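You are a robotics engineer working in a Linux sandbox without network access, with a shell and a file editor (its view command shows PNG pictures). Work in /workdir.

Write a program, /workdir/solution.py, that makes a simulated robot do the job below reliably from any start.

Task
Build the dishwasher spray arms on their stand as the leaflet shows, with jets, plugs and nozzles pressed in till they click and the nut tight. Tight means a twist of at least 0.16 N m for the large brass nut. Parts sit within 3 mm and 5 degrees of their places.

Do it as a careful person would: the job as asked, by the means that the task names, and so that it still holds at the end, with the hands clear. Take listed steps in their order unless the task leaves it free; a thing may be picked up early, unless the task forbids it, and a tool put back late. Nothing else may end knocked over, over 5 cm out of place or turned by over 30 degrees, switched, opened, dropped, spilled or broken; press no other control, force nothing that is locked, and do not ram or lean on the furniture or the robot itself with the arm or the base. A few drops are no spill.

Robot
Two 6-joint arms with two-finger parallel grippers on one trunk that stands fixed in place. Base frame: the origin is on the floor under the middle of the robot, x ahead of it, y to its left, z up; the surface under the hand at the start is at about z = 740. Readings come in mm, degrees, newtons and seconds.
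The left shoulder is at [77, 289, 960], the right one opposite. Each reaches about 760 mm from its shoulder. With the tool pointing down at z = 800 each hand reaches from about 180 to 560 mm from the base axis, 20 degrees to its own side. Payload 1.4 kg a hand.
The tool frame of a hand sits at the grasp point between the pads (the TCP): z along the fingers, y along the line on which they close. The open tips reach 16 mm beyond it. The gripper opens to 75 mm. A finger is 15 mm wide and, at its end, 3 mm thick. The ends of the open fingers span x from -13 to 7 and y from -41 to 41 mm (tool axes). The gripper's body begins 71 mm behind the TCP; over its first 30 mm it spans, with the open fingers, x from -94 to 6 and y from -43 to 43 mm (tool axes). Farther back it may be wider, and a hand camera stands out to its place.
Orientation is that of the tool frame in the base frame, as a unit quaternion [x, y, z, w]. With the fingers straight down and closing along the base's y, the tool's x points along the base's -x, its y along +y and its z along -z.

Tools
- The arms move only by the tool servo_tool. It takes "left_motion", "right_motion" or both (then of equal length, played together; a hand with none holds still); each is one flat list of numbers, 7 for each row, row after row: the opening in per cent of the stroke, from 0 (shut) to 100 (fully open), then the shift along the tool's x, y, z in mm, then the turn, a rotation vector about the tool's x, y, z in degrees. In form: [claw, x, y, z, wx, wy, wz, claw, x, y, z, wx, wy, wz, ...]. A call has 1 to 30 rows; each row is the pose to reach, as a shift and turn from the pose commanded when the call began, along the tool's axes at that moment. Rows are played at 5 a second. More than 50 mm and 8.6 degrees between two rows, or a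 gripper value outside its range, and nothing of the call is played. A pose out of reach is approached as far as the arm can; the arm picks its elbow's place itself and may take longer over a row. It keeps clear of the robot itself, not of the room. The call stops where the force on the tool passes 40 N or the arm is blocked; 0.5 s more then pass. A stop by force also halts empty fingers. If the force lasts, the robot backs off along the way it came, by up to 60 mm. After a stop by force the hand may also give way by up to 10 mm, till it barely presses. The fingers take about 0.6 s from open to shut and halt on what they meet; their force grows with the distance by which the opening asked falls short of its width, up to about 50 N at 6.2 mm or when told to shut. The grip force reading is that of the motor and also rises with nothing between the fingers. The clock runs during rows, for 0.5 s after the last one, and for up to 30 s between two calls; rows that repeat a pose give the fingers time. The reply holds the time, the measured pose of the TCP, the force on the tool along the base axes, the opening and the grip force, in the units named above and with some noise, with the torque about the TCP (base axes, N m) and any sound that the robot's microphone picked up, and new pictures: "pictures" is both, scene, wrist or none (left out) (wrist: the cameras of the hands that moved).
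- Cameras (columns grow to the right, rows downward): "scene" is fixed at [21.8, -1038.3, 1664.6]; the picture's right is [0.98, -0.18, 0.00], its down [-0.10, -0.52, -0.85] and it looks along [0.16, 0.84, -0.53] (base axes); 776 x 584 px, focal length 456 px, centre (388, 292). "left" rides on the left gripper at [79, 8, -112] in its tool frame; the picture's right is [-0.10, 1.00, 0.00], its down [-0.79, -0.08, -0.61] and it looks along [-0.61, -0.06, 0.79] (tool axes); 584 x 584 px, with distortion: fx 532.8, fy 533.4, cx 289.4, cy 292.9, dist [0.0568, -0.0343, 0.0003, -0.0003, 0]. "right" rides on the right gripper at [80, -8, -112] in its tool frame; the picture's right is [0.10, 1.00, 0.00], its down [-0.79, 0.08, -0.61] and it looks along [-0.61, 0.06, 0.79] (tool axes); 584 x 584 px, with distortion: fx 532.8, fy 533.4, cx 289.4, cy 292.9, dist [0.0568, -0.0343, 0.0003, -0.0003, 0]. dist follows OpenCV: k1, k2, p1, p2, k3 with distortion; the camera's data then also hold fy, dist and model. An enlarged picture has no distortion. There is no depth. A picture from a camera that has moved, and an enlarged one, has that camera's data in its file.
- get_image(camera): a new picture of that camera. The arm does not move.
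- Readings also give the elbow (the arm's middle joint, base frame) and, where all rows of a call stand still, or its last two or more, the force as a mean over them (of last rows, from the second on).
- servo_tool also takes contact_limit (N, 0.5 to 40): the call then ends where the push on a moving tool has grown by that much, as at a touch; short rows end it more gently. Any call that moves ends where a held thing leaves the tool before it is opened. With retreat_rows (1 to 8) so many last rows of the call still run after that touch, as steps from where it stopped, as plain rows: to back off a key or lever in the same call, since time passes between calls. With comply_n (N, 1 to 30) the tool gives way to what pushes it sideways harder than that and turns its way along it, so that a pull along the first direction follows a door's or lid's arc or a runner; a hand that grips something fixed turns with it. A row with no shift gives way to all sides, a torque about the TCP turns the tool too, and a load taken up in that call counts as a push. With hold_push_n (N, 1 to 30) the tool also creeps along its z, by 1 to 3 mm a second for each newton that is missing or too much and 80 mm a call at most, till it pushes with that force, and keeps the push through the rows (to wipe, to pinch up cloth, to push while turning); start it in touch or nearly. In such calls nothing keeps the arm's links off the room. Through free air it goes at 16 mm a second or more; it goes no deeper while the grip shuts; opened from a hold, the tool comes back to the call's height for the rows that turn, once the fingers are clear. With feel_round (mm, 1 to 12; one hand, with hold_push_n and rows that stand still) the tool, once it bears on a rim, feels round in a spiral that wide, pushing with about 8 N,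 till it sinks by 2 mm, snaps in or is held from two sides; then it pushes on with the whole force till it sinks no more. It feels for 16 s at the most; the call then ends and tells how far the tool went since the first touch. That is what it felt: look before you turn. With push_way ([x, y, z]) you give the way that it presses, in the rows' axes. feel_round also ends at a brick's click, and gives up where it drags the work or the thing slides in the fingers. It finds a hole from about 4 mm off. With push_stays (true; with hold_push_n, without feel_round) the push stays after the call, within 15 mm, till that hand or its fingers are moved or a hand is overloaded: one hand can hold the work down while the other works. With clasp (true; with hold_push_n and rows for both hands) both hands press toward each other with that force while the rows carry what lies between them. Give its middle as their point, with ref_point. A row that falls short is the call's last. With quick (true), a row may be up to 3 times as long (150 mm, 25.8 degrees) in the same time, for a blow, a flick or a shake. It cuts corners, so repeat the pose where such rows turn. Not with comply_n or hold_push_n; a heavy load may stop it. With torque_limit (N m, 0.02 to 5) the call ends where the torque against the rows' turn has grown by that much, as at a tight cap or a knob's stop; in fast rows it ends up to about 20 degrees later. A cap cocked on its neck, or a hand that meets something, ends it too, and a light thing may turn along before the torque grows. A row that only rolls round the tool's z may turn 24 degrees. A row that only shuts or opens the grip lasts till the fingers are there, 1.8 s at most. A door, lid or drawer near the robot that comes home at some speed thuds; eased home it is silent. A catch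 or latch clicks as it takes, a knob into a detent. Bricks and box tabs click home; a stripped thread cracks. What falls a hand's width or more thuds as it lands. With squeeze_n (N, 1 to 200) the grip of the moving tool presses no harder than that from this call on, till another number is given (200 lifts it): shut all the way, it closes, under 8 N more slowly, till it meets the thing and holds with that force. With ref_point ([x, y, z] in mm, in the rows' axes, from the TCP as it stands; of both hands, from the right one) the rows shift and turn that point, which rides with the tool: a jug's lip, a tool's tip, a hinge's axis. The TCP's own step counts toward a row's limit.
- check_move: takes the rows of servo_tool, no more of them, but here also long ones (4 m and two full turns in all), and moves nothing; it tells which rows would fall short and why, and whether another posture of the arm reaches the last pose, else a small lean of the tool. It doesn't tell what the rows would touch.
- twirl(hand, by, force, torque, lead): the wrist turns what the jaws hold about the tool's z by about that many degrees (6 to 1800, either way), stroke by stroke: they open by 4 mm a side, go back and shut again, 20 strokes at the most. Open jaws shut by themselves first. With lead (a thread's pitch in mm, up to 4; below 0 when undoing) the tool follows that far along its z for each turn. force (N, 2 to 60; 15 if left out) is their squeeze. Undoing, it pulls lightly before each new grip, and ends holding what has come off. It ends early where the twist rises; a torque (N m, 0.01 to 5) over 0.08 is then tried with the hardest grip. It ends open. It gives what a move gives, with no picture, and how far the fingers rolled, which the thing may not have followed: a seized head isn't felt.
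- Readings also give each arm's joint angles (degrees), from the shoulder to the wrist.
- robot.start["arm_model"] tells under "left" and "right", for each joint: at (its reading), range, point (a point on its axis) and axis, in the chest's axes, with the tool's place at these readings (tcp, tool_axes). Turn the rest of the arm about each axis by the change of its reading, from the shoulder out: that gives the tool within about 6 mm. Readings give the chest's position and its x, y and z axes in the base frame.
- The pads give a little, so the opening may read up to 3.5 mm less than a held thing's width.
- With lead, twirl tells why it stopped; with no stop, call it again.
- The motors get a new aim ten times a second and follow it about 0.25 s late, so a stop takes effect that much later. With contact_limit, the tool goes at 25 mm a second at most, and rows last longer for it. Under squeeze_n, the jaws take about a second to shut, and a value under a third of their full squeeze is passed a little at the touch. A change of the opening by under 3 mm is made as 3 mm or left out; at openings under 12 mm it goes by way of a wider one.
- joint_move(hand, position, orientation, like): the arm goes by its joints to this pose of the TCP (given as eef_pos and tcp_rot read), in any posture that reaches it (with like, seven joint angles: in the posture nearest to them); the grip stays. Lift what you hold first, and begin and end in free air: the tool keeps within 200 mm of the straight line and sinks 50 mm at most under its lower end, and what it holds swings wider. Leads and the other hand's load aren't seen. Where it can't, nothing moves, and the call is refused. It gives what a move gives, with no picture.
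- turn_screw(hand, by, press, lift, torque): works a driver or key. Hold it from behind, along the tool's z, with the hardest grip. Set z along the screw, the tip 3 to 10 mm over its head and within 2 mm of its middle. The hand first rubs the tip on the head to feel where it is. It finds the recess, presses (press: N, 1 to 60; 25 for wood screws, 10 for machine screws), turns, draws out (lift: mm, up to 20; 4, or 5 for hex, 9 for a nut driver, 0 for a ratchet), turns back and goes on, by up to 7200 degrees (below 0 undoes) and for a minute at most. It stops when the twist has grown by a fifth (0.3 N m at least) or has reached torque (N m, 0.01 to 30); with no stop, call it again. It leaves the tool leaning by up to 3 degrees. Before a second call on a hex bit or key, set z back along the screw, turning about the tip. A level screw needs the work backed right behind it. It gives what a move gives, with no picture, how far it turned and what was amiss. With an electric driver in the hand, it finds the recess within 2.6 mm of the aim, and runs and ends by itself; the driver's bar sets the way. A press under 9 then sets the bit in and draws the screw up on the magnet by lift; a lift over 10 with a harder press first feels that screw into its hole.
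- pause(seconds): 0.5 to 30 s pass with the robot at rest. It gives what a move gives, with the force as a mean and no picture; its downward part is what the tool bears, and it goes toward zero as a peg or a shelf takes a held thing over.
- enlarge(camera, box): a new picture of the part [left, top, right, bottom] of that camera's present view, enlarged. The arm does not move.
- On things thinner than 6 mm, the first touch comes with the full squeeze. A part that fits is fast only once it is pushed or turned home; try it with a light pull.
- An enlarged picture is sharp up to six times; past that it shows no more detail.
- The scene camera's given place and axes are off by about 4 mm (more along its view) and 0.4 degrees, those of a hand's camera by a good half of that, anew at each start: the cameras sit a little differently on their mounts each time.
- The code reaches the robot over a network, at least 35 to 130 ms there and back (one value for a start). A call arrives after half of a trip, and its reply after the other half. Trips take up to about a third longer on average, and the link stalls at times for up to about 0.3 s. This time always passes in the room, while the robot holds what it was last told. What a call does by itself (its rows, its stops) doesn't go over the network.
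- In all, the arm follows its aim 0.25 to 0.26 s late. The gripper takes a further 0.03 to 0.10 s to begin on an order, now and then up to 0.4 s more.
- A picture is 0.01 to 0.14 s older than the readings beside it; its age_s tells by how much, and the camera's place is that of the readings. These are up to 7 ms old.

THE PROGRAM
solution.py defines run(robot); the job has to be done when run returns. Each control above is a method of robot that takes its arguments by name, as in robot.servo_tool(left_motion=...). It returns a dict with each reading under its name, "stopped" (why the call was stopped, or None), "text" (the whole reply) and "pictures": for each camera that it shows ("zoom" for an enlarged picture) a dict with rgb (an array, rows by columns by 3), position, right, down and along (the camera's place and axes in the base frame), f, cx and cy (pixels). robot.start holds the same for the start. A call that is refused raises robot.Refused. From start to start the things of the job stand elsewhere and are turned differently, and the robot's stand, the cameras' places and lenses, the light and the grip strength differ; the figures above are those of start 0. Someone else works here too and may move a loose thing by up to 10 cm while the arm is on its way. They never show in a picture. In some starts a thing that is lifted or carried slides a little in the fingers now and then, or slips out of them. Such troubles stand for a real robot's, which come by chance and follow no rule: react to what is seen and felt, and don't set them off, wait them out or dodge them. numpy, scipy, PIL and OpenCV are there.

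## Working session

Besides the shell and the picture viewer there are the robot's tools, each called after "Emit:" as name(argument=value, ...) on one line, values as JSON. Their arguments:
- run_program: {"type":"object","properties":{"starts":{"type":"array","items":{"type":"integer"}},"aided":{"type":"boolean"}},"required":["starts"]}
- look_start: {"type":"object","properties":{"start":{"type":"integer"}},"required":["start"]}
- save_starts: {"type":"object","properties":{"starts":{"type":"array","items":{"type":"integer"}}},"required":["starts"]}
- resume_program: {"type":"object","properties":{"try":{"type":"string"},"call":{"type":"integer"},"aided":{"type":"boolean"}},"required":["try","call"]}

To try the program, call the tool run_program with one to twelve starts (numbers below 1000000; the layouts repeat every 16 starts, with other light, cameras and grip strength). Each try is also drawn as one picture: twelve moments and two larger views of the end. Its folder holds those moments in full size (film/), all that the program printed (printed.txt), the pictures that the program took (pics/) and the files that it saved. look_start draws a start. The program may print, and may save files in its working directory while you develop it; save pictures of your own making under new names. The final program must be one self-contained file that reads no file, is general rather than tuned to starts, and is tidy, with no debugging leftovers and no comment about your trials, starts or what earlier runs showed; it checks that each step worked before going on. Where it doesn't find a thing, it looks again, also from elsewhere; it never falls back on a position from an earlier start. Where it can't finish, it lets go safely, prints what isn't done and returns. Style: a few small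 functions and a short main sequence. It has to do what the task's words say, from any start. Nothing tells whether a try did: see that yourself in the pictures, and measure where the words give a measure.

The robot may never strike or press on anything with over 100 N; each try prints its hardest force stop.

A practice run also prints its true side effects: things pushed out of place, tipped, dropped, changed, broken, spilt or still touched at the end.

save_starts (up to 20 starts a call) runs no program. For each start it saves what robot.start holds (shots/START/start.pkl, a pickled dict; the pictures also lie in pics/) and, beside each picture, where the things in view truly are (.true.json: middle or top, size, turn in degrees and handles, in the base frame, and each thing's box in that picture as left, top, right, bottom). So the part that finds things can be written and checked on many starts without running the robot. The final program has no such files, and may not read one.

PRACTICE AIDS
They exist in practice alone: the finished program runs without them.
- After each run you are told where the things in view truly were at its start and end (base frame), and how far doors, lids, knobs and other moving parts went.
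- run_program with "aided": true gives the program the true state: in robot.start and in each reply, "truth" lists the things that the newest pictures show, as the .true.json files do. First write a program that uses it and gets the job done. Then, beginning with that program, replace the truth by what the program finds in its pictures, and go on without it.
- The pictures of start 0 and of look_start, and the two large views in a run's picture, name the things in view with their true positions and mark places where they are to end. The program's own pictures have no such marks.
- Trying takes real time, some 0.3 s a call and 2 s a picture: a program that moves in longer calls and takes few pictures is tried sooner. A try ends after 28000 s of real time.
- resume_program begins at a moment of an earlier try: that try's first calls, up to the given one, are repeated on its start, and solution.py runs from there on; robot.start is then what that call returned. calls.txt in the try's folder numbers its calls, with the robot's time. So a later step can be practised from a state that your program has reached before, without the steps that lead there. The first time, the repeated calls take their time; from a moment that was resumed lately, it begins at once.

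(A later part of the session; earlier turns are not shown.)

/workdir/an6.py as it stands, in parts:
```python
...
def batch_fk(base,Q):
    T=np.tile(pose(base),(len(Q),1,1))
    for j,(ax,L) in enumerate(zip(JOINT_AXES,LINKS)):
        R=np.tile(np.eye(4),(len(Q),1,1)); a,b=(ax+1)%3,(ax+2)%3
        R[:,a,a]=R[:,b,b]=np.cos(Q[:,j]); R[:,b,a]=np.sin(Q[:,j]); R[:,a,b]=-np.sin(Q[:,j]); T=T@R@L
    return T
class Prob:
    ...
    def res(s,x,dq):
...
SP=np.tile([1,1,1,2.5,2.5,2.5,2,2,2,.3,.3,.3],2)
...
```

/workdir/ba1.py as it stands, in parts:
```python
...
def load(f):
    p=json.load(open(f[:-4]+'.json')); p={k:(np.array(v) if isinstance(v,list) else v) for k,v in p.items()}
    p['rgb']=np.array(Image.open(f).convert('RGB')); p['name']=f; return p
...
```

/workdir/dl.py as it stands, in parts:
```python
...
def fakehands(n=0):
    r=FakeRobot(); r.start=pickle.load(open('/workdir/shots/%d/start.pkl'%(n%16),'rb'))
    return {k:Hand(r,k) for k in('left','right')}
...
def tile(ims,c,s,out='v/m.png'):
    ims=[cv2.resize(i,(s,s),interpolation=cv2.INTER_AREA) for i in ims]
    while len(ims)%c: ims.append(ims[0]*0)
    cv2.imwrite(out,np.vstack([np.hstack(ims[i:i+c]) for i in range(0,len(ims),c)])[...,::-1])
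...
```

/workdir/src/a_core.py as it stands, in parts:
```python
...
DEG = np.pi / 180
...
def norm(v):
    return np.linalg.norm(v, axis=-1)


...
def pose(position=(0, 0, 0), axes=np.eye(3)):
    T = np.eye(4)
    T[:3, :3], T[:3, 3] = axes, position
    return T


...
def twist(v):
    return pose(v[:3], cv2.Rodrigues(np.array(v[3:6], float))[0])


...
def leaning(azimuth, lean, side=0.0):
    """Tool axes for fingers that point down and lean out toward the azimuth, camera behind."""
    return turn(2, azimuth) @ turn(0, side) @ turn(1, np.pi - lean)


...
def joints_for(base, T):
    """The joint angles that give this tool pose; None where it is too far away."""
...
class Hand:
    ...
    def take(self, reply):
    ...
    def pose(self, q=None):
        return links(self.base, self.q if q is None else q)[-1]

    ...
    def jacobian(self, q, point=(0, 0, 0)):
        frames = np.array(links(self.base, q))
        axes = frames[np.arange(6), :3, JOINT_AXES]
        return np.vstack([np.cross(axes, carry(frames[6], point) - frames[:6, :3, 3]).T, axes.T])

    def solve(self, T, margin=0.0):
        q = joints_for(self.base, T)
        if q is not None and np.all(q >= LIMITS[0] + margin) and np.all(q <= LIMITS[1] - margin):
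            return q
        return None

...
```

```bash
cd /workdir; cat > an13.py <<'E'
exec(open('an8.py').read().rsplit("if __name__",1)[0])
class P3(Prob):
    def __init__(s,d):
        super().__init__(d); s.way=np.tanh(np.diff(s.Q,axis=0,prepend=s.Q[:1])/(.5*DEG)); hs=list(s.H.values())
        s.lev=np.array([-hs[i].jacobian(q,(-35,0,-105))[2] for i,q in zip(s.hn,s.Q)])
    def cams(s,x,e):
        C=np.zeros((len(s.Q),4,4)); s.M=[]
        for i,h in enumerate(s.H.values()):
            p=x[3+12*i:15+12*i]; M=h.given_mount@twist(p[6:]*[1,1,1,DEG,DEG,DEG]); m=s.hn==i; s.M.append(M)
            g=s.lev[m]; w=s.way[m]; u=np.tanh(g/(e[18]*10)); u[:,:3]=0
            dq=p[:6]+e[:6]*g/100+e[6:12]*(u-(1-abs(u))*w)-e[12:18]*w
            C[m]=batch_fk(h.base+x[27+3*i:30+3*i]*5,s.Q[m]+dq*DEG)@M
        return C
Ps=[P3('runs/008_start%d'%n) for n in (1,2,4,5,6,9,11,12)]
e=np.r_[0,.1,0,.35,.6,.2, .19,.09,.03,.16,.16,.1, 0,0,0,.03,.03,.02, 1.5]; X=[np.zeros(33) for P in Ps]
def f(P,x,e):
    a,b,t=P.res(x,e); return np.r_[a*P.w,b,x[3:27]/SP,x[27:]*.3]
for i,P in enumerate(Ps): X[i]=gn(lambda x:f(P,x,e),X[i],8,1.)
for it in range(4):
    A=np.eye(19)*np.r_[np.ones(12)*.3,1e4,1e4,1e4,1,1,1,1]; B=np.zeros(19); S=[]
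    for P,x in zip(Ps,X):
        r=f(P,x,e); w=1/np.sqrt(1+r**2)
        Jx=np.array([(f(P,x+1e-4*k,e)-r)/1e-4*w for k in np.eye(33)]).T; Je=np.array([(f(P,x,e+1e-4*k)-r)/1e-4*w for k in np.eye(19)]).T; r=r*w
        K=np.linalg.lstsq(Jx,np.c_[Je,r],rcond=None)[0]; Z=np.c_[Je,r]-Jx@K; A+=Z[:,:-1].T@Z[:,:-1]; B+=Z[:,:-1].T@Z[:,-1]; S.append(K)
    de=-np.linalg.solve(A,B); e=e+de
    for i,K in enumerate(S): X[i]=X[i]-K@np.r_[de,1]
    print(np.round(e,3).tolist())
for P,x in zip(Ps,X):
    a,b,t=P.res(x,e); print('med %.2f %.2f'%(np.median(abs(a)),np.median(abs(b))),t.round())
    for i,h in enumerate(P.H.values()):
        p=x[3+12*i:15+12*i]; sh=x[27+3*i:30+3*i]*5
        def err(q): return h.pose(q+(p[:6]+e[:6]*-h.jacobian(q,(-35,0,-105))[2]/100+[0,0,0,e[9],0,0])*DEG)[:3,3]+sh-h.pose(q)[:3,3]
        print('  ',p,sh,'start',err(h.read),'nom',err(h.solve(pose((430,220*h.side,800))@leaning(0,0))))
pickle.dump((e,X),open('model.pkl','wb'))
E
time OMP_NUM_THREADS=2 python an13.py
```

```text
[0.0, 0.118, -0.046, 0.372, 0.448, 0.132, 0.196, 0.087, 0.033, 0.152, 0.146, 0.082, 0.0, -0.0, 0.0, 0.037, 0.044, 0.011, 1.959]
[0.0, 0.122, -0.054, 0.387, 0.427, 0.107, 0.196, 0.086, 0.034, 0.145, 0.151, 0.07, 0.0, -0.0, 0.0, 0.038, 0.041, 0.02, 2.175]
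[0.0, 0.123, -0.056, 0.394, 0.422, 0.093, 0.197, 0.086, 0.034, 0.139, 0.156, 0.067, 0.0, -0.0, 0.0, 0.038, 0.038, 0.022, 2.277]
[0.0, 0.123, -0.056, 0.396, 0.42, 0.086, 0.197, 0.086, 0.034, 0.136, 0.159, 0.067, 0.0, -0.0, 0.0, 0.037, 0.035, 0.021, 2.339]
med 0.48 0.66 [-1.  8. -1.  8.  4.  2.  0.  1.]
   [-0.05  0.22  0.39 -1.1  -0.03 -0.65  1.7  -2.24  1.43 -0.12 -0.03 -0.11] [-1.02  0.59  8.7 ] start [ 1.55 -1.58  4.43] nom [-0.57 -0.38  2.71]
   [ 0.14  0.69 -0.12 -2.38 -0.1   0.54  0.07 -0.28  0.5   0.36 -0.09 -0.06] [-7.28 -1.55 10.94] start [ 2.32 -6.12  5.96] nom [0.16 0.98 2.66]
med 0.46 0.61 [-6.  4. -6.  4.  2.  1.  4.  2.]
   [-0.35  0.09  0.8   2.53  1.39 -2.6   2.12 -0.47  3.44 -0.2   0.03 -0.07] [17.07 -0.9   4.82] start [6.39 5.62 1.78] nom [0.9  2.07 1.39]
   [ 0.23  0.31  0.72 -0.17 -0.04  0.42 -0.3   1.76 -1.92  0.03 -0.04 -0.  ] [ 7.51 -1.22  9.06] start [6.8  0.6  4.32] nom [ 1.58 -0.63  2.21]
med 0.50 0.64 [ 3.  7.  2.  8. -3.  5. -0.  5.]
   [-0.38  0.07  0.08  2.92  1.67 -0.2   0.97 -0.74 -0.41  0.   -0.02 -0.07] [14.85 -1.73  1.72] start [ 3.29 -5.44  3.75] nom [1.69 3.2  0.98]
   [-0.58  0.22  0.45 -2.5   1.82  0.67 -0.37  0.78  1.07 -0.   -0.2  -0.08] [-6.68 -2.08  8.86] start [0.04 4.71 4.3 ] nom [-0.89  0.96  2.06]
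med 0.42 0.87 [-1.  4. -1.  5.  1.  4. -1.  4.]
   [-0.6   0.17  1.05 -3.81  2.67 -0.94  0.09 -3.47 -1.43 -0.19 -0.5  -0.17] [-8.51 -3.45  9.61] start [ 5.02 -4.87  1.26] nom [-0.08 -1.99 -0.27]
   [ 0.09  0.3   0.5  -1.68 -1.17  1.18  0.7  -0.17 -7.55 -0.15  0.05  0.02] [-1.26  1.28  7.25] start [4.56 2.26 1.06] nom [ 1.29 -0.21 -0.16]
med 0.36 0.67 [ 1.  6. -0.  8. -1.  2.  0.  3.]
   [-0.06  0.14  0.61 -0.04  0.91 -1.69  2.28  1.51  1.15  0.05  0.08 -0.02] [ 6.38 -0.9   4.96] start [4.85 0.32 1.82] nom [ 1.82  1.   -0.51]
   [ 0.45  0.26  1.18 -0.96 -1.15 -3.1   0.3  -2.44 -4.62  0.06 -0.08 -0.11] [6.01 1.76 9.14] start [ 4.7  -1.65  2.51] nom [ 1.06 -2.04  0.49]
med 0.47 0.77 [-2.  3. -2.  3. -4. 10. -0. 11.]
   [ 0.32  0.56 -0.06  3.62  0.16 -1.6  -1.86 -2.34  3.11 -0.08 -0.02  0.02] [16.94 -1.93  3.03] start [ 4.04 -9.03  3.42] nom [0.54 2.55 0.59]
   [-0.04  0.51 -0.06 -4.46  0.38 -5.48  2.02 -3.57  3.68  0.1   0.02 -0.07] [-13.5    1.31   8.35] start [2.58 8.09 2.06] nom [ 2.9   1.06 -0.13]
med 0.53 0.74 [-1.  2. -2.  4. -3. 10. -2. 10.]
   [ 0.21  0.09  0.61  2.42 -0.09 -2.83  0.64 -0.75  1.79 -0.19 -0.11 -0.19] [15.99 -0.09  3.58] start [6.27 5.52 0.95] nom [1.42 1.69 0.83]
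   [ 0.07  0.99 -0.26 -2.38 -0.26 -2.59  2.07 -1.94 -2.76  0.3  -0.03 -0.12] [-5.91  0.22 10.43] start [ 3.14 -8.69  4.98] nom [ 1.76 -0.57  0.68]
med 0.38 0.68 [ 1.  6. -0.  6.  3.  3.  5.  2.]
   [-0.36  0.28 -0.07 -0.78  1.47 -1.79 -1.02  0.71  3.43 -0.01 -0.04  0.  ] [-0.86 -0.63  5.02] start [ 3.41 -2.    1.2 ] nom [ 1.31 -0.46  0.15]
   [-0.   -0.22  0.18  5.11 -0.05  2.67 -0.57  0.65 -5.27  0.01  0.08  0.14] [21.85 -3.28 -3.21] start [ 1.13 -8.38  0.23] nom [-0.38 -5.7  -0.02]
real	0m12.282s
user	0m21.482s
sys	0m0.223s
```

```bash
cd /workdir; cat > an14.py <<'E'
exec(open('an8.py').read().rsplit("if __name__",1)[0])
SAG=np.array([0,.1,0,.39,.42,.09])/100; PLAY=np.array([.195,.085,.035,.14,.19,.09])
class P4(Prob):
    def __init__(s,d):
        super().__init__(d); s.way=np.tanh(np.diff(s.Q,axis=0,prepend=s.Q[:1])/(.5*DEG)); hs=list(s.H.values())
        lev=np.array([-hs[i].jacobian(q,(-35,0,-105))[2] for i,q in zip(s.hn,s.Q)]); u=np.tanh(lev/23)*[0,0,0,.8,.8,.8]
        s.dq=SAG*lev+PLAY*(u-(1-abs(u))*s.way)
        s.qn=[h.solve(pose((430,220*h.side,800))@leaning(0,0)) for h in hs]
        s.dn=[SAG*-h.jacobian(q,(-35,0,-105))[2]+[0,0,0,.11,0,0] for h,q in zip(hs,s.qn)]
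        for n,(cor,seen) in s.tips.items(): cor[:,2]=13.7
    def cams(s,x,e):
        C=np.zeros((len(s.Q),4,4)); s.M=[]; s.T=C.copy()
        for i,h in enumerate(s.H.values()):
            p=x[3+12*i:15+12*i]; M=h.given_mount@twist(p[6:]*[1,1,1,DEG,DEG,DEG]); m=s.hn==i; s.M.append(M)
            sh=h.pose(s.qn[i])[:3,3]-h.pose(s.qn[i]+(p[:6]+s.dn[i])*DEG)[:3,3]+(1,0,1)
            s.T[m]=batch_fk(h.base+sh+x[27+3*i:30+3*i],s.Q[m]+(p[:6]+s.dq[m])*DEG); C[m]=s.T[m]@M
        return C
SP=np.r_[np.tile([.3,.3,.45,2.8,1.3,2.3,1.3,1.8,2.5,.17,.12,.1],2),np.tile([1,2,1],2)]
for n in (1,2,4,5,6,9,11,12):
    P=P4('runs/008_start%d'%n); isl=np.array([t=='leaf' for t in P.tag]); out='%2d'%n
    def f(x,wa,wb):
        a,b,t=P.res(x,0); return np.r_[a*wa,b*wb,t*1.5,x[3:]/SP]
    xf=gn(lambda x:f(x,P.w,1),np.zeros(33),8,1.); a,b,t=P.res(xf,0); Tf=P.T.copy(); Mf=P.M; out+=' full %.2f %.2f'%(np.median(abs(a)),np.median(abs(b)))
    for name,sel in (('leaf',np.repeat(isl[P.a]&isl[P.b],2)),('all',np.ones(2*len(P.a)))):
      for k in (40,200):
        x=gn(lambda x:f(x,sel*np.sqrt(k/sel.sum()),0),np.zeros(33),8,2.); a,b,t=P.res(x,0)
        tb=np.array([t=='table' for t in P.tag]); E=(np.linalg.inv(Tf)@P.T)[tb]
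        out+=' | %s px %.1f pos %.1f rot %.2f mnt %.1f'%(name,np.median(abs(b)),np.median(norm(E[:,:3,3])),np.median(Rotation.from_matrix(E[:,:3,:3]).magnitude())/DEG,max(norm(a[:3,3]-b[:3,3]) for a,b in zip(Mf,P.M)))
    print(out); print('     ',xf[9:15],xf[21:27],xf[27:])
E
time OMP_NUM_THREADS=2 python an14.py
```

```text
 1 full 0.51 0.59 | leaf px 1.3 pos 2.1 rot 0.46 mnt 2.4 | leaf px 1.4 pos 2.3 rot 0.38 mnt 2.4 | all px 1.0 pos 2.1 rot 0.26 mnt 2.4 | all px 0.9 pos 2.3 rot 0.18 mnt 2.2
      [ 1.44 -2.32  1.46 -0.13 -0.01 -0.02] [-0.07 -1.09  1.65  0.32 -0.09 -0.08] [-1.14 -0.61  1.72 -0.36  0.08  0.95]
 2 full 0.45 0.54 | leaf px 1.8 pos 1.8 rot 0.17 mnt 2.3 | leaf px 1.7 pos 1.5 rot 0.21 mnt 2.2 | all px 1.8 pos 1.7 rot 0.37 mnt 2.6 | all px 1.2 pos 1.1 rot 0.27 mnt 1.4
      [ 1.87 -0.67  3.58 -0.21  0.05  0.  ] [ 0.94  0.88 -1.04 -0.02 -0.22  0.  ] [ 0.06  1.92  0.44  0.18 -1.16  0.8 ]
 4 full 0.51 0.68 | leaf px 2.8 pos 3.3 rot 0.34 mnt 2.5 | leaf px 2.6 pos 3.2 rot 0.39 mnt 2.0 | all px 2.5 pos 3.0 rot 0.41 mnt 2.3 | all px 2.3 pos 3.0 rot 0.49 mnt 1.2
      [ 1.01 -0.89 -0.4  -0.01 -0.04 -0.01] [-1.13  0.78  1.25  0.01  0.   -0.35] [ 0.99  3.09 -0.02 -1.79  1.27  0.95]
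 5 full 0.42 0.87 | leaf px 1.7 pos 1.6 rot 0.32 mnt 2.4 | leaf px 2.4 pos 2.9 rot 0.41 mnt 2.2 | all px 1.8 pos 1.7 rot 0.24 mnt 2.4 | all px 2.0 pos 2.3 rot 0.29 mnt 2.1
      [ 0.17 -3.65 -1.15 -0.2  -0.53 -0.08] [ 0.72 -0.24 -7.02 -0.13  0.03  0.02] [-0.79 -2.11 -0.96  0.27 -0.13 -1.  ]
 6 full 0.40 0.68 | leaf px 1.5 pos 1.9 rot 0.29 mnt 2.5 | leaf px 1.7 pos 2.3 rot 0.42 mnt 2.3 | all px 1.1 pos 1.8 rot 0.15 mnt 1.8 | all px 1.3 pos 2.0 rot 0.16 mnt 1.1
      [ 2.11  1.46  1.27  0.06  0.11 -0.  ] [ 0.34 -2.95 -3.8   0.04 -0.16 -0.02] [ 0.94  0.73 -1.17 -0.29 -2.77 -0.55]
 9 full 0.52 0.78 | leaf px 2.1 pos 1.7 rot 0.34 mnt 1.9 | leaf px 2.3 pos 2.0 rot 0.24 mnt 1.9 | all px 2.3 pos 1.9 rot 0.29 mnt 1.9 | all px 2.3 pos 2.2 rot 0.20 mnt 1.9
      [-1.99 -2.68  3.11 -0.11  0.   -0.01] [ 1.66 -3.39  3.53  0.12  0.03 -0.06] [-0.24  2.5  -0.23  1.94  1.09 -0.97]
11 full 0.53 0.70 | leaf px 1.4 pos 1.0 rot 0.17 mnt 2.7 | leaf px 1.3 pos 1.0 rot 0.22 mnt 2.6 | all px 1.2 pos 0.9 rot 0.16 mnt 2.7 | all px 1.0 pos 0.8 rot 0.11 mnt 1.9
      [ 1.14 -1.12  1.88 -0.23 -0.25 -0.  ] [ 1.8  -2.07 -2.59  0.3   0.03 -0.19] [ 0.61  1.54 -0.02  0.87 -0.55 -0.19]
12 full 0.43 0.69 | leaf px 2.2 pos 2.4 rot 0.23 mnt 2.4 | leaf px 2.3 pos 3.1 rot 0.25 mnt 2.1 | all px 2.4 pos 2.2 rot 0.39 mnt 2.0 | all px 3.1 pos 2.8 rot 0.39 mnt 1.0
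      [-1.05  0.56  3.42 -0.02 -0.03 -0.02] [ 0.08  0.16 -4.77 -0.03  0.01  0.03] [ 0.55 -0.51 -0.75 -1.52 -6.03 -0.93]
real	0m52.612s
user	1m25.372s
sys	0m0.760s
```

```bash
cd /workdir; cat > an15.py <<'E'
exec(open('dl.py').read())
A=[];B=[]
for d in ('runs/007_start3','runs/007_start0'):
    L=pickle.load(open(d+'/log.pkl','rb')); st=pickle.load(open('shots/%d/start.pkl'%int(d[-1]),'rb')); H=fakehands(int(d[-1]))
    def P(o,x): return pose(o[x+'_eef_pos'],Rotation.from_quat(o[x+'_tcp_rot']).as_matrix())
    C={x:H[x].pose(H[x].read) for x in H}
    for n,k,o in L:
        for x,h in H.items():
            if x+'_motion' in k:
                r=np.array(k[x+'_motion'])[-6:]; r[3:]*=DEG; C[x]=C[x]@twist(r); h.take(o)
                qc=joints_for(h.base,C[x])
                if o['stopped'] or qc[2]<-45*DEG: continue
                J=h.jacobian(h.read); tau=J[:3].T@o[x+'_wrist_force']/1000+J[3:].T@o[x+'_moment']
                A.append(qc-h.read); B.append(tau)
A=np.array(A);B=np.array(B)
for j in range(6):
    p=np.polyfit(A[:,j],B[:,j],1); print(j,p,np.corrcoef(A[:,j],B[:,j])[0,1],np.std(A[:,j])/DEG,np.std(B[:,j]))
print(np.linalg.lstsq(np.c_[A,np.ones(len(A))],B,rcond=None)[0].T)
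E
python an15.py
```

```text
0 [-28.64   0.01] -0.4064179603243502 0.2793691001419229 0.3436400350278625
1 [-3.49  0.08] -0.09860253775392085 1.2691696630025873 0.7838126205123604
2 [-70.55   0.14] -0.7855439428060299 0.8160417306799703 1.279054055500749
3 [9.59 0.29] 0.17546403497798607 0.9784488328190767 0.9332369301639662
4 [-0.4   0.01] -0.040577350142276175 0.841290243962034 0.14500978858905927
5 [-3.16  0.  ] -0.45503540111701796 0.7572671654416475 0.09189698963746978
[[-23.67   0.57  -0.84  -1.01   3.3   -0.58   0.01]
 [  1.85  -8.79 -46.51  -6.06  -0.01  -0.55   0.01]
 [ 10.95  19.93 -68.29  -6.84   0.31   0.22   0.03]
 [ 10.13  24.34 -39.65  -8.31   0.33  -0.19   0.04]
 [-12.34   0.37   0.15  -0.49  -2.44  -1.6    0.01]
 [ -2.42  -0.36  -0.28   0.21   0.75  -3.03   0.01]]
```

```bash
cd /workdir; ls; wc -l src/*.py; cat src/a_core.py
```

```text
005_start15_obs.pkl
005_start31_obs.pkl
a.txt
an1.py
an10.py
an11.py
an12.py
an13.py
an14.py
an15.py
an2.py
an3.py
an4.py
an5.py
an6.py
an7.py
an8.py
an9.py
b.txt
ba1.py
ba2.py
cmd.py
devbase.py
dl.py
dv.py
e1.py
e2.py
e3.py
fits.pkl
fr.py
kin.py
lg.py
model.pkl
montage.py
ov.py
pics
runs
shots
solution.py
src
start0
t.py
v
  311 src/a_core.py
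  135 src/b_view.py
  146 src/c_fit.py
   72 src/x1.py
   53 src/x2.py
   25 src/x3.py
   47 src/z_dev.py
  789 total
"""Builds the dishwasher spray arms on their stand, in the order of the leaflet.

Lengths are in mm, angles in radians, and poses are 4 x 4 matrices in the base frame.
"""
import itertools

import cv2
import numpy as np
from scipy.optimize import least_squares
from scipy.spatial.transform import Rotation

DEG = np.pi / 180
UP = np.array([0.0, 0.0, 1.0])
TABLE = 740.0


class Trouble(Exception):
    """A step did not work out."""


# ---------------------------------------------------------------- geometry

def norm(v):
    return np.linalg.norm(v, axis=-1)


def unit(v):
    v = np.asarray(v, float)
    return v / np.maximum(norm(v), 1e-9)[..., None]


def flat(v):
    return np.array([v[0], v[1], 0.0])


def heading(angle):
    return np.array([np.cos(angle), np.sin(angle), 0.0])


def bearing(v):
    return np.arctan2(v[1], v[0])


def between(a, b):
    return np.arccos(np.clip(unit(a) @ unit(b), -1, 1))


def pose(position=(0, 0, 0), axes=np.eye(3)):
    T = np.eye(4)
    T[:3, :3], T[:3, 3] = axes, position
    return T


def turn(axis, angle):
    T, i, j = np.eye(4), (axis + 1) % 3, (axis + 2) % 3
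    T[i, i] = T[j, j] = np.cos(angle)
    T[j, i], T[i, j] = np.sin(angle), -np.sin(angle)
    return T


def twist(v):
    return pose(v[:3], cv2.Rodrigues(np.array(v[3:6], float))[0])


def rotvec(T):
    return Rotation.from_matrix(T[:3, :3]).as_rotvec()


def inverse(T):
    return pose(-T[:3, :3].T @ T[:3, 3], T[:3, :3].T)


def carry(T, points):
    return np.asarray(points, float) @ T[:3, :3].T + T[:3, 3]


def frame(position, z, x=(1, 0.01, 0.02)):
    """The pose with this z axis, and with its x axis as near to x as can be."""
    z = unit(z)
    y = unit(np.cross(z, x))
    return pose(position, np.column_stack([np.cross(y, z), y, z]))


def leaning(azimuth, lean, side=0.0):
    """Tool axes for fingers that point down and lean out toward the azimuth, camera behind."""
    return turn(2, azimuth) @ turn(0, side) @ turn(1, np.pi - lean)


def placed(axes, point, target):
    """The tool pose with these axes that brings a point of the tool to the target."""
    return pose(target - axes[:3, :3] @ point, axes[:3, :3])


# ---------------------------------------------------------------- the arms

JOINT_AXES = (2, 1, 1, 1, 2, 0)
LINKS = (pose((20, 0, 0)), pose((0, 0, 264)), pose((245, 0, 60)), pose((74, 0, 0)), pose(),
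         pose((166.3, 0, -44)) @ turn(1, np.pi / 2))
LIMITS = np.array([[-110, -60, -50, -82, -80, -113], [110, 100, 76, 82, 80, 113]]) * DEG
STIFFNESS = np.array([80, 80, 80, 10, 10, 10]) * 1000.0     # N mm per radian
TIP = np.array([7.0, 0.0, 11.5])                            # corner of the shut fingertips
STROKE = 75.0


def links(base, q):
    """The frames of the six joints and of the tool."""
    frames = [pose(base)]
    for axis, angle, link in zip(JOINT_AXES, q, LINKS):
        frames.append(frames[-1] @ turn(axis, angle) @ link)
    return frames


def joints_for(base, T):
    """The joint angles that give this tool pose; None where it is too far away."""
    wrist = carry(T, (-44, 0, -166.3)) - base
    yaw = bearing(wrist)
    R = turn(2, -yaw) @ T
    side, pitch = np.arcsin(np.clip(R[1, 2], -1, 1)), np.arctan2(-R[2, 2], R[0, 2])
    rest = (turn(1, pitch) @ turn(2, side)).T @ R
    r, z = norm(wrist[:2]) - 20 - 74 * np.cos(pitch), wrist[2] + 74 * np.sin(pitch)
    upper, fore = 264, np.hypot(245, 60)
    cosine = (r * r + z * z - upper ** 2 - fore ** 2) / (2 * upper * fore)
    if abs(cosine) > 1:
        return None
    bend = np.arccos(cosine)
    shoulder = np.arctan2(r, z) - np.arctan2(fore * np.sin(bend), upper + fore * cosine)
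    elbow = bend - np.arctan2(245, 60)
    return np.array([yaw, shoulder, elbow, pitch - shoulder - elbow, side, np.arctan2(rest[2, 1], rest[1, 1])])


def camera_pose(picture):
    return frame(picture["position"], picture["along"], picture["right"])


class Hand:
    """One arm, steered joint by joint, so that the joints' friction can be made up for."""

    def __init__(self, robot, name):
        self.robot, self.name, self.side = robot, name, 1 if name == "left" else -1
        model = robot.start["arm_model"][name]
        chest = np.array(robot.start["chest position"]) * UP
        self.base = flat(model["point"][0]) + chest.round(-1)
        axes = np.array(model["tool_axes"])
        tool = frame(np.array(model["tcp"]) + self.base * UP, axes[2], axes[0])
        self.given_mount = inverse(tool) @ camera_pose(robot.start["pictures"][name])
        self.mount, self.lens = self.given_mount, robot.start["pictures"][name]
        self.offsets = np.zeros(6)          # true joint angles less their readings
        self.friction = np.ones((2, 6))     # learnt factors on the dead bands, backward and forward
        self.gap, self.squeeze, self.sounds, self.load = STROKE, 200, "", None
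        self.take(robot.start)
        self.aim = self.read.copy()

    def take(self, reply):
        a = np.array(reply[self.name + "_joint angles"]) * DEG
        q = np.array([-self.side * a[0], a[1], a[3] - np.pi / 2, a[4],
                      self.side * (a[5] - np.pi / 2), -self.side * a[6]])
        miss = reply[self.name + "_eef_pos"] - links(self.base, q)[-1][:3, 3]
        J = self.jacobian(q)[:3]
        self.read = q + J.T @ np.linalg.solve(J @ J.T + 5000 * np.eye(3), miss)
        self.opening = reply[self.name + "_opening"]
        self.reply = reply

    @property
    def q(self):
        return self.read + self.offsets

    def pose(self, q=None):
        return links(self.base, self.q if q is None else q)[-1]

    def where(self, point):
        return carry(self.pose(), point)

    def jacobian(self, q, point=(0, 0, 0)):
        frames = np.array(links(self.base, q))
        axes = frames[np.arange(6), :3, JOINT_AXES]
        return np.vstack([np.cross(axes, carry(frames[6], point) - frames[:6, :3, 3]).T, axes.T])

    def solve(self, T, margin=0.0):
        q = joints_for(self.base, T)
        if q is not None and np.all(q >= LIMITS[0] + margin) and np.all(q <= LIMITS[1] - margin):
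            return q
        return None

    def band(self, q, ways):
        """How far the aim has to lead each joint before it moves the given way."""
        reach = norm((links(self.base, q)[3][:3, 3] - self.base)[:2])
        width = np.array([0.33, 0.25 + 0.0036 * reach, 0.95, 1.2, 1.0, 0.75]) * DEG
        return ways * width * np.where(ways > 0, self.friction[1], self.friction[0])

    def play(self, aims, pace=44):
        """Sends the motors along these aims (as joint readings)."""
        poses = [self.pose(self.aim)]
        for start, end in zip([self.aim] + list(aims), aims):
            step = inverse(poses[-1]) @ self.pose(end)
            count = int(max(norm(step[:3, 3]) / pace, norm(rotvec(step)) / (7.8 * DEG))) + 1
            poses += [self.pose(start + (end - start) * (i + 1) / count) for i in range(count)]
        for first in range(0, len(poses) - 1, 30):
            rows = []
            for T in poses[first + 1:first + 31]:
                step = inverse(poses[first]) @ T
                rows += [self.gap / STROKE * 100, *step[:3, 3], *rotvec(step) / DEG]
            reply = self.robot.servo_tool(**{self.name + "_motion": [float(x) for x in rows]}, squeeze_n=self.squeeze)
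            self.take(reply)
            self.sounds += str(reply.get("sound", ""))
            if reply["stopped"]:
                self.aim = self.read.copy()
                raise Trouble(f"the {self.name} arm was stopped: {reply['stopped']}")
        self.aim = np.array(aims[-1])

    def follow(self, path, lead=0.9):
        """Moves along a list of true joint angles, with the aim led by the friction."""
        before, ways, aims = self.q, np.zeros(6), []
        for start, end in zip([before] + list(path), path):
            ways = np.where(abs(end - start) > 0.06 * DEG, np.sign(end - start), ways)
            aims.append(end - self.offsets + lead * self.band(end, ways))
        self.play(aims + aims[-1:])
        if len(path) > 2:
            lag = (self.aim - self.read) / (self.band(self.q, ways) + 1e-9)
            for j in np.nonzero((ways * (path[-1] - path[max(-5, -len(path))]) > 1.5 * DEG) & (abs(lag - 1) < 0.6))[0]:
                self.friction[int(ways[j] > 0), j] *= 1 + 0.15 * (lag[j] - 1)

    def sweep(self, goal, start=None, pace=40):
        """A path that is straight in the joints and eases out at its end."""
        start = self.q if start is None else start
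        speeds = self.jacobian((start + goal) / 2) @ (goal - start)
        count = int(max(norm(speeds[:3]) / pace, norm(speeds[3:]) / (7 * DEG))) + 1
        shares = [*np.arange(1, count) / count, 1 - 0.4 / count, 1 - 0.1 / count, 1]
        return [start + (goal - start) * share for share in shares]

    def line(self, T, start=None, pace=12):
        """A path on which the tool goes straight to this pose; None if it cannot."""
        begin = self.pose(start)
        step, spin = T[:3, 3] - begin[:3, 3], rotvec(inverse(begin) @ T)
        count = int(max(norm(step) / pace, norm(spin) / (5 * DEG))) + 2
        path = [self.solve(pose(step * share) @ begin @ twist([0, 0, 0, *spin * share]), -3 * DEG)
                for share in np.arange(1, count + 1) / count]
        return None if any(q is None for q in path) else path

    def slide(self, shift, pace=12):
        path = self.line(pose(shift) @ self.pose(), pace=pace)
        if path is None:
            raise Trouble("out of reach")
        self.follow(path)

    def grip(self, gap, squeeze=None, rows=5):
        self.gap, self.squeeze = min(gap, STROKE), squeeze or self.squeeze
        self.play([self.read.copy()] * rows)

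    def arc(self, point):
        """The way in which a point of the tool sinks when only the shoulder turns."""
        return unit(self.jacobian(self.q, point)[:3, 1])

    def settle(self, T, point, within=0.5, free=None, slack=2.0, angle=1.5 * DEG, tries=10):
        """Creeps till a point of the tool is where T puts it, moving as few joints as will do.

        Along the direction `free` the point may be off by `slack`. Gives the distance that is left.
        """
        weights = np.diag([1.0] * 3 + [0.6 * within / angle] * 3)
        if free is not None:
            weights[:3, :3] -= (1 - 0.7 * within / slack) * np.outer(free, free)
        choices = np.array(list(itertools.product((0, 1), repeat=6))[1:])
        pushing = np.zeros(6)
        for attempt in range(tries + 1):
            now = self.pose()
            miss = weights @ np.r_[carry(T, point) - carry(now, point), rotvec(T @ inverse(now))]
            if max(norm(miss[:3]), 0.6 * norm(miss[3:])) < within or attempt == tries:
                return norm(miss[:3])
            J = weights @ self.jacobian(self.q, point)
            masked = J * choices[:, None, :]
            steps = np.linalg.pinv(masked) @ miss * choices
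            scatter = (norm(J.T) * np.where(pushing, 0.07, 0.12) * DEG) ** 2
            step = steps[np.argmin(norm(miss - steps @ J.T) ** 2 + choices @ scatter)]
            ways, before = np.sign(step), self.read
            fresh = before + 0.8 * (step + self.band(self.q, ways))
            onward = self.aim + ways * np.maximum(0.8 * abs(step), 0.09 * DEG)
            lead = np.where(ways == pushing, onward, fresh) - before
            resting = np.clip(self.aim - before, *(self.band(self.q, np.full(6, s * 0.4)) for s in (-1, 1)))
            bound = abs(step) + 1.7 * abs(self.band(self.q, ways))
            self.play([before + np.where(ways == 0, resting, np.clip(lead, -bound, bound))])
            pushing = ways

    def sink(self, point, depth):
        """Lowers a point of the tool by the shoulder alone, with a force of a few newtons at most."""
        start, lever = self.read, -self.jacobian(self.q, point)[2, 1]
        shoulder = np.eye(6)[1]
        lead = self.band(self.q, shoulder)
        self.play([start + lead * 0.8] + [start + lead + shoulder * depth / lever * s for s in (0.4, 0.7, 1, 1)])

    def push(self, point, force, travel=1.0, rows=4):
        """Presses with this force at a point of the tool, which may move on by `travel`."""
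        J = self.jacobian(self.q, point)
        step = np.linalg.solve(J, np.r_[unit(force), 0, 0, 0])
        lead = self.band(self.q, np.clip(step / (0.03 * DEG), -1, 1)) * 0.7 + step * travel
        goal = self.read + lead + J[:3].T @ force / STIFFNESS
        self.play([self.aim + (goal - self.aim) * min(1, (i + 1) / rows) for i in range(rows + 1)])

    def picture(self, box=None):
        if box is None:
            return View(self, self.robot.get_image(camera=self.name)["pictures"][self.name])
        return View(self, self.robot.enlarge(camera=self.name, box=[int(x) for x in box])["pictures"]["zoom"])

    def close_up(self, points):
        """An enlarged picture that shows these points."""
        local = carry(inverse(self.pose() @ self.mount), points)
        pixels = local[:, :2] / np.maximum(local[:, 2:], 1) * self.lens["f"] + (self.lens["cx"], self.lens["cy"])
        size = self.lens["rgb"].shape[0]
        half = np.clip(np.ptp(pixels, axis=0).max() / 2, size / 11, size / 2 - 1)
        middle = np.clip((pixels.min(0) + pixels.max(0)) / 2, half, size - half)
        return self.picture([*(middle - half), *(middle + half)])
```

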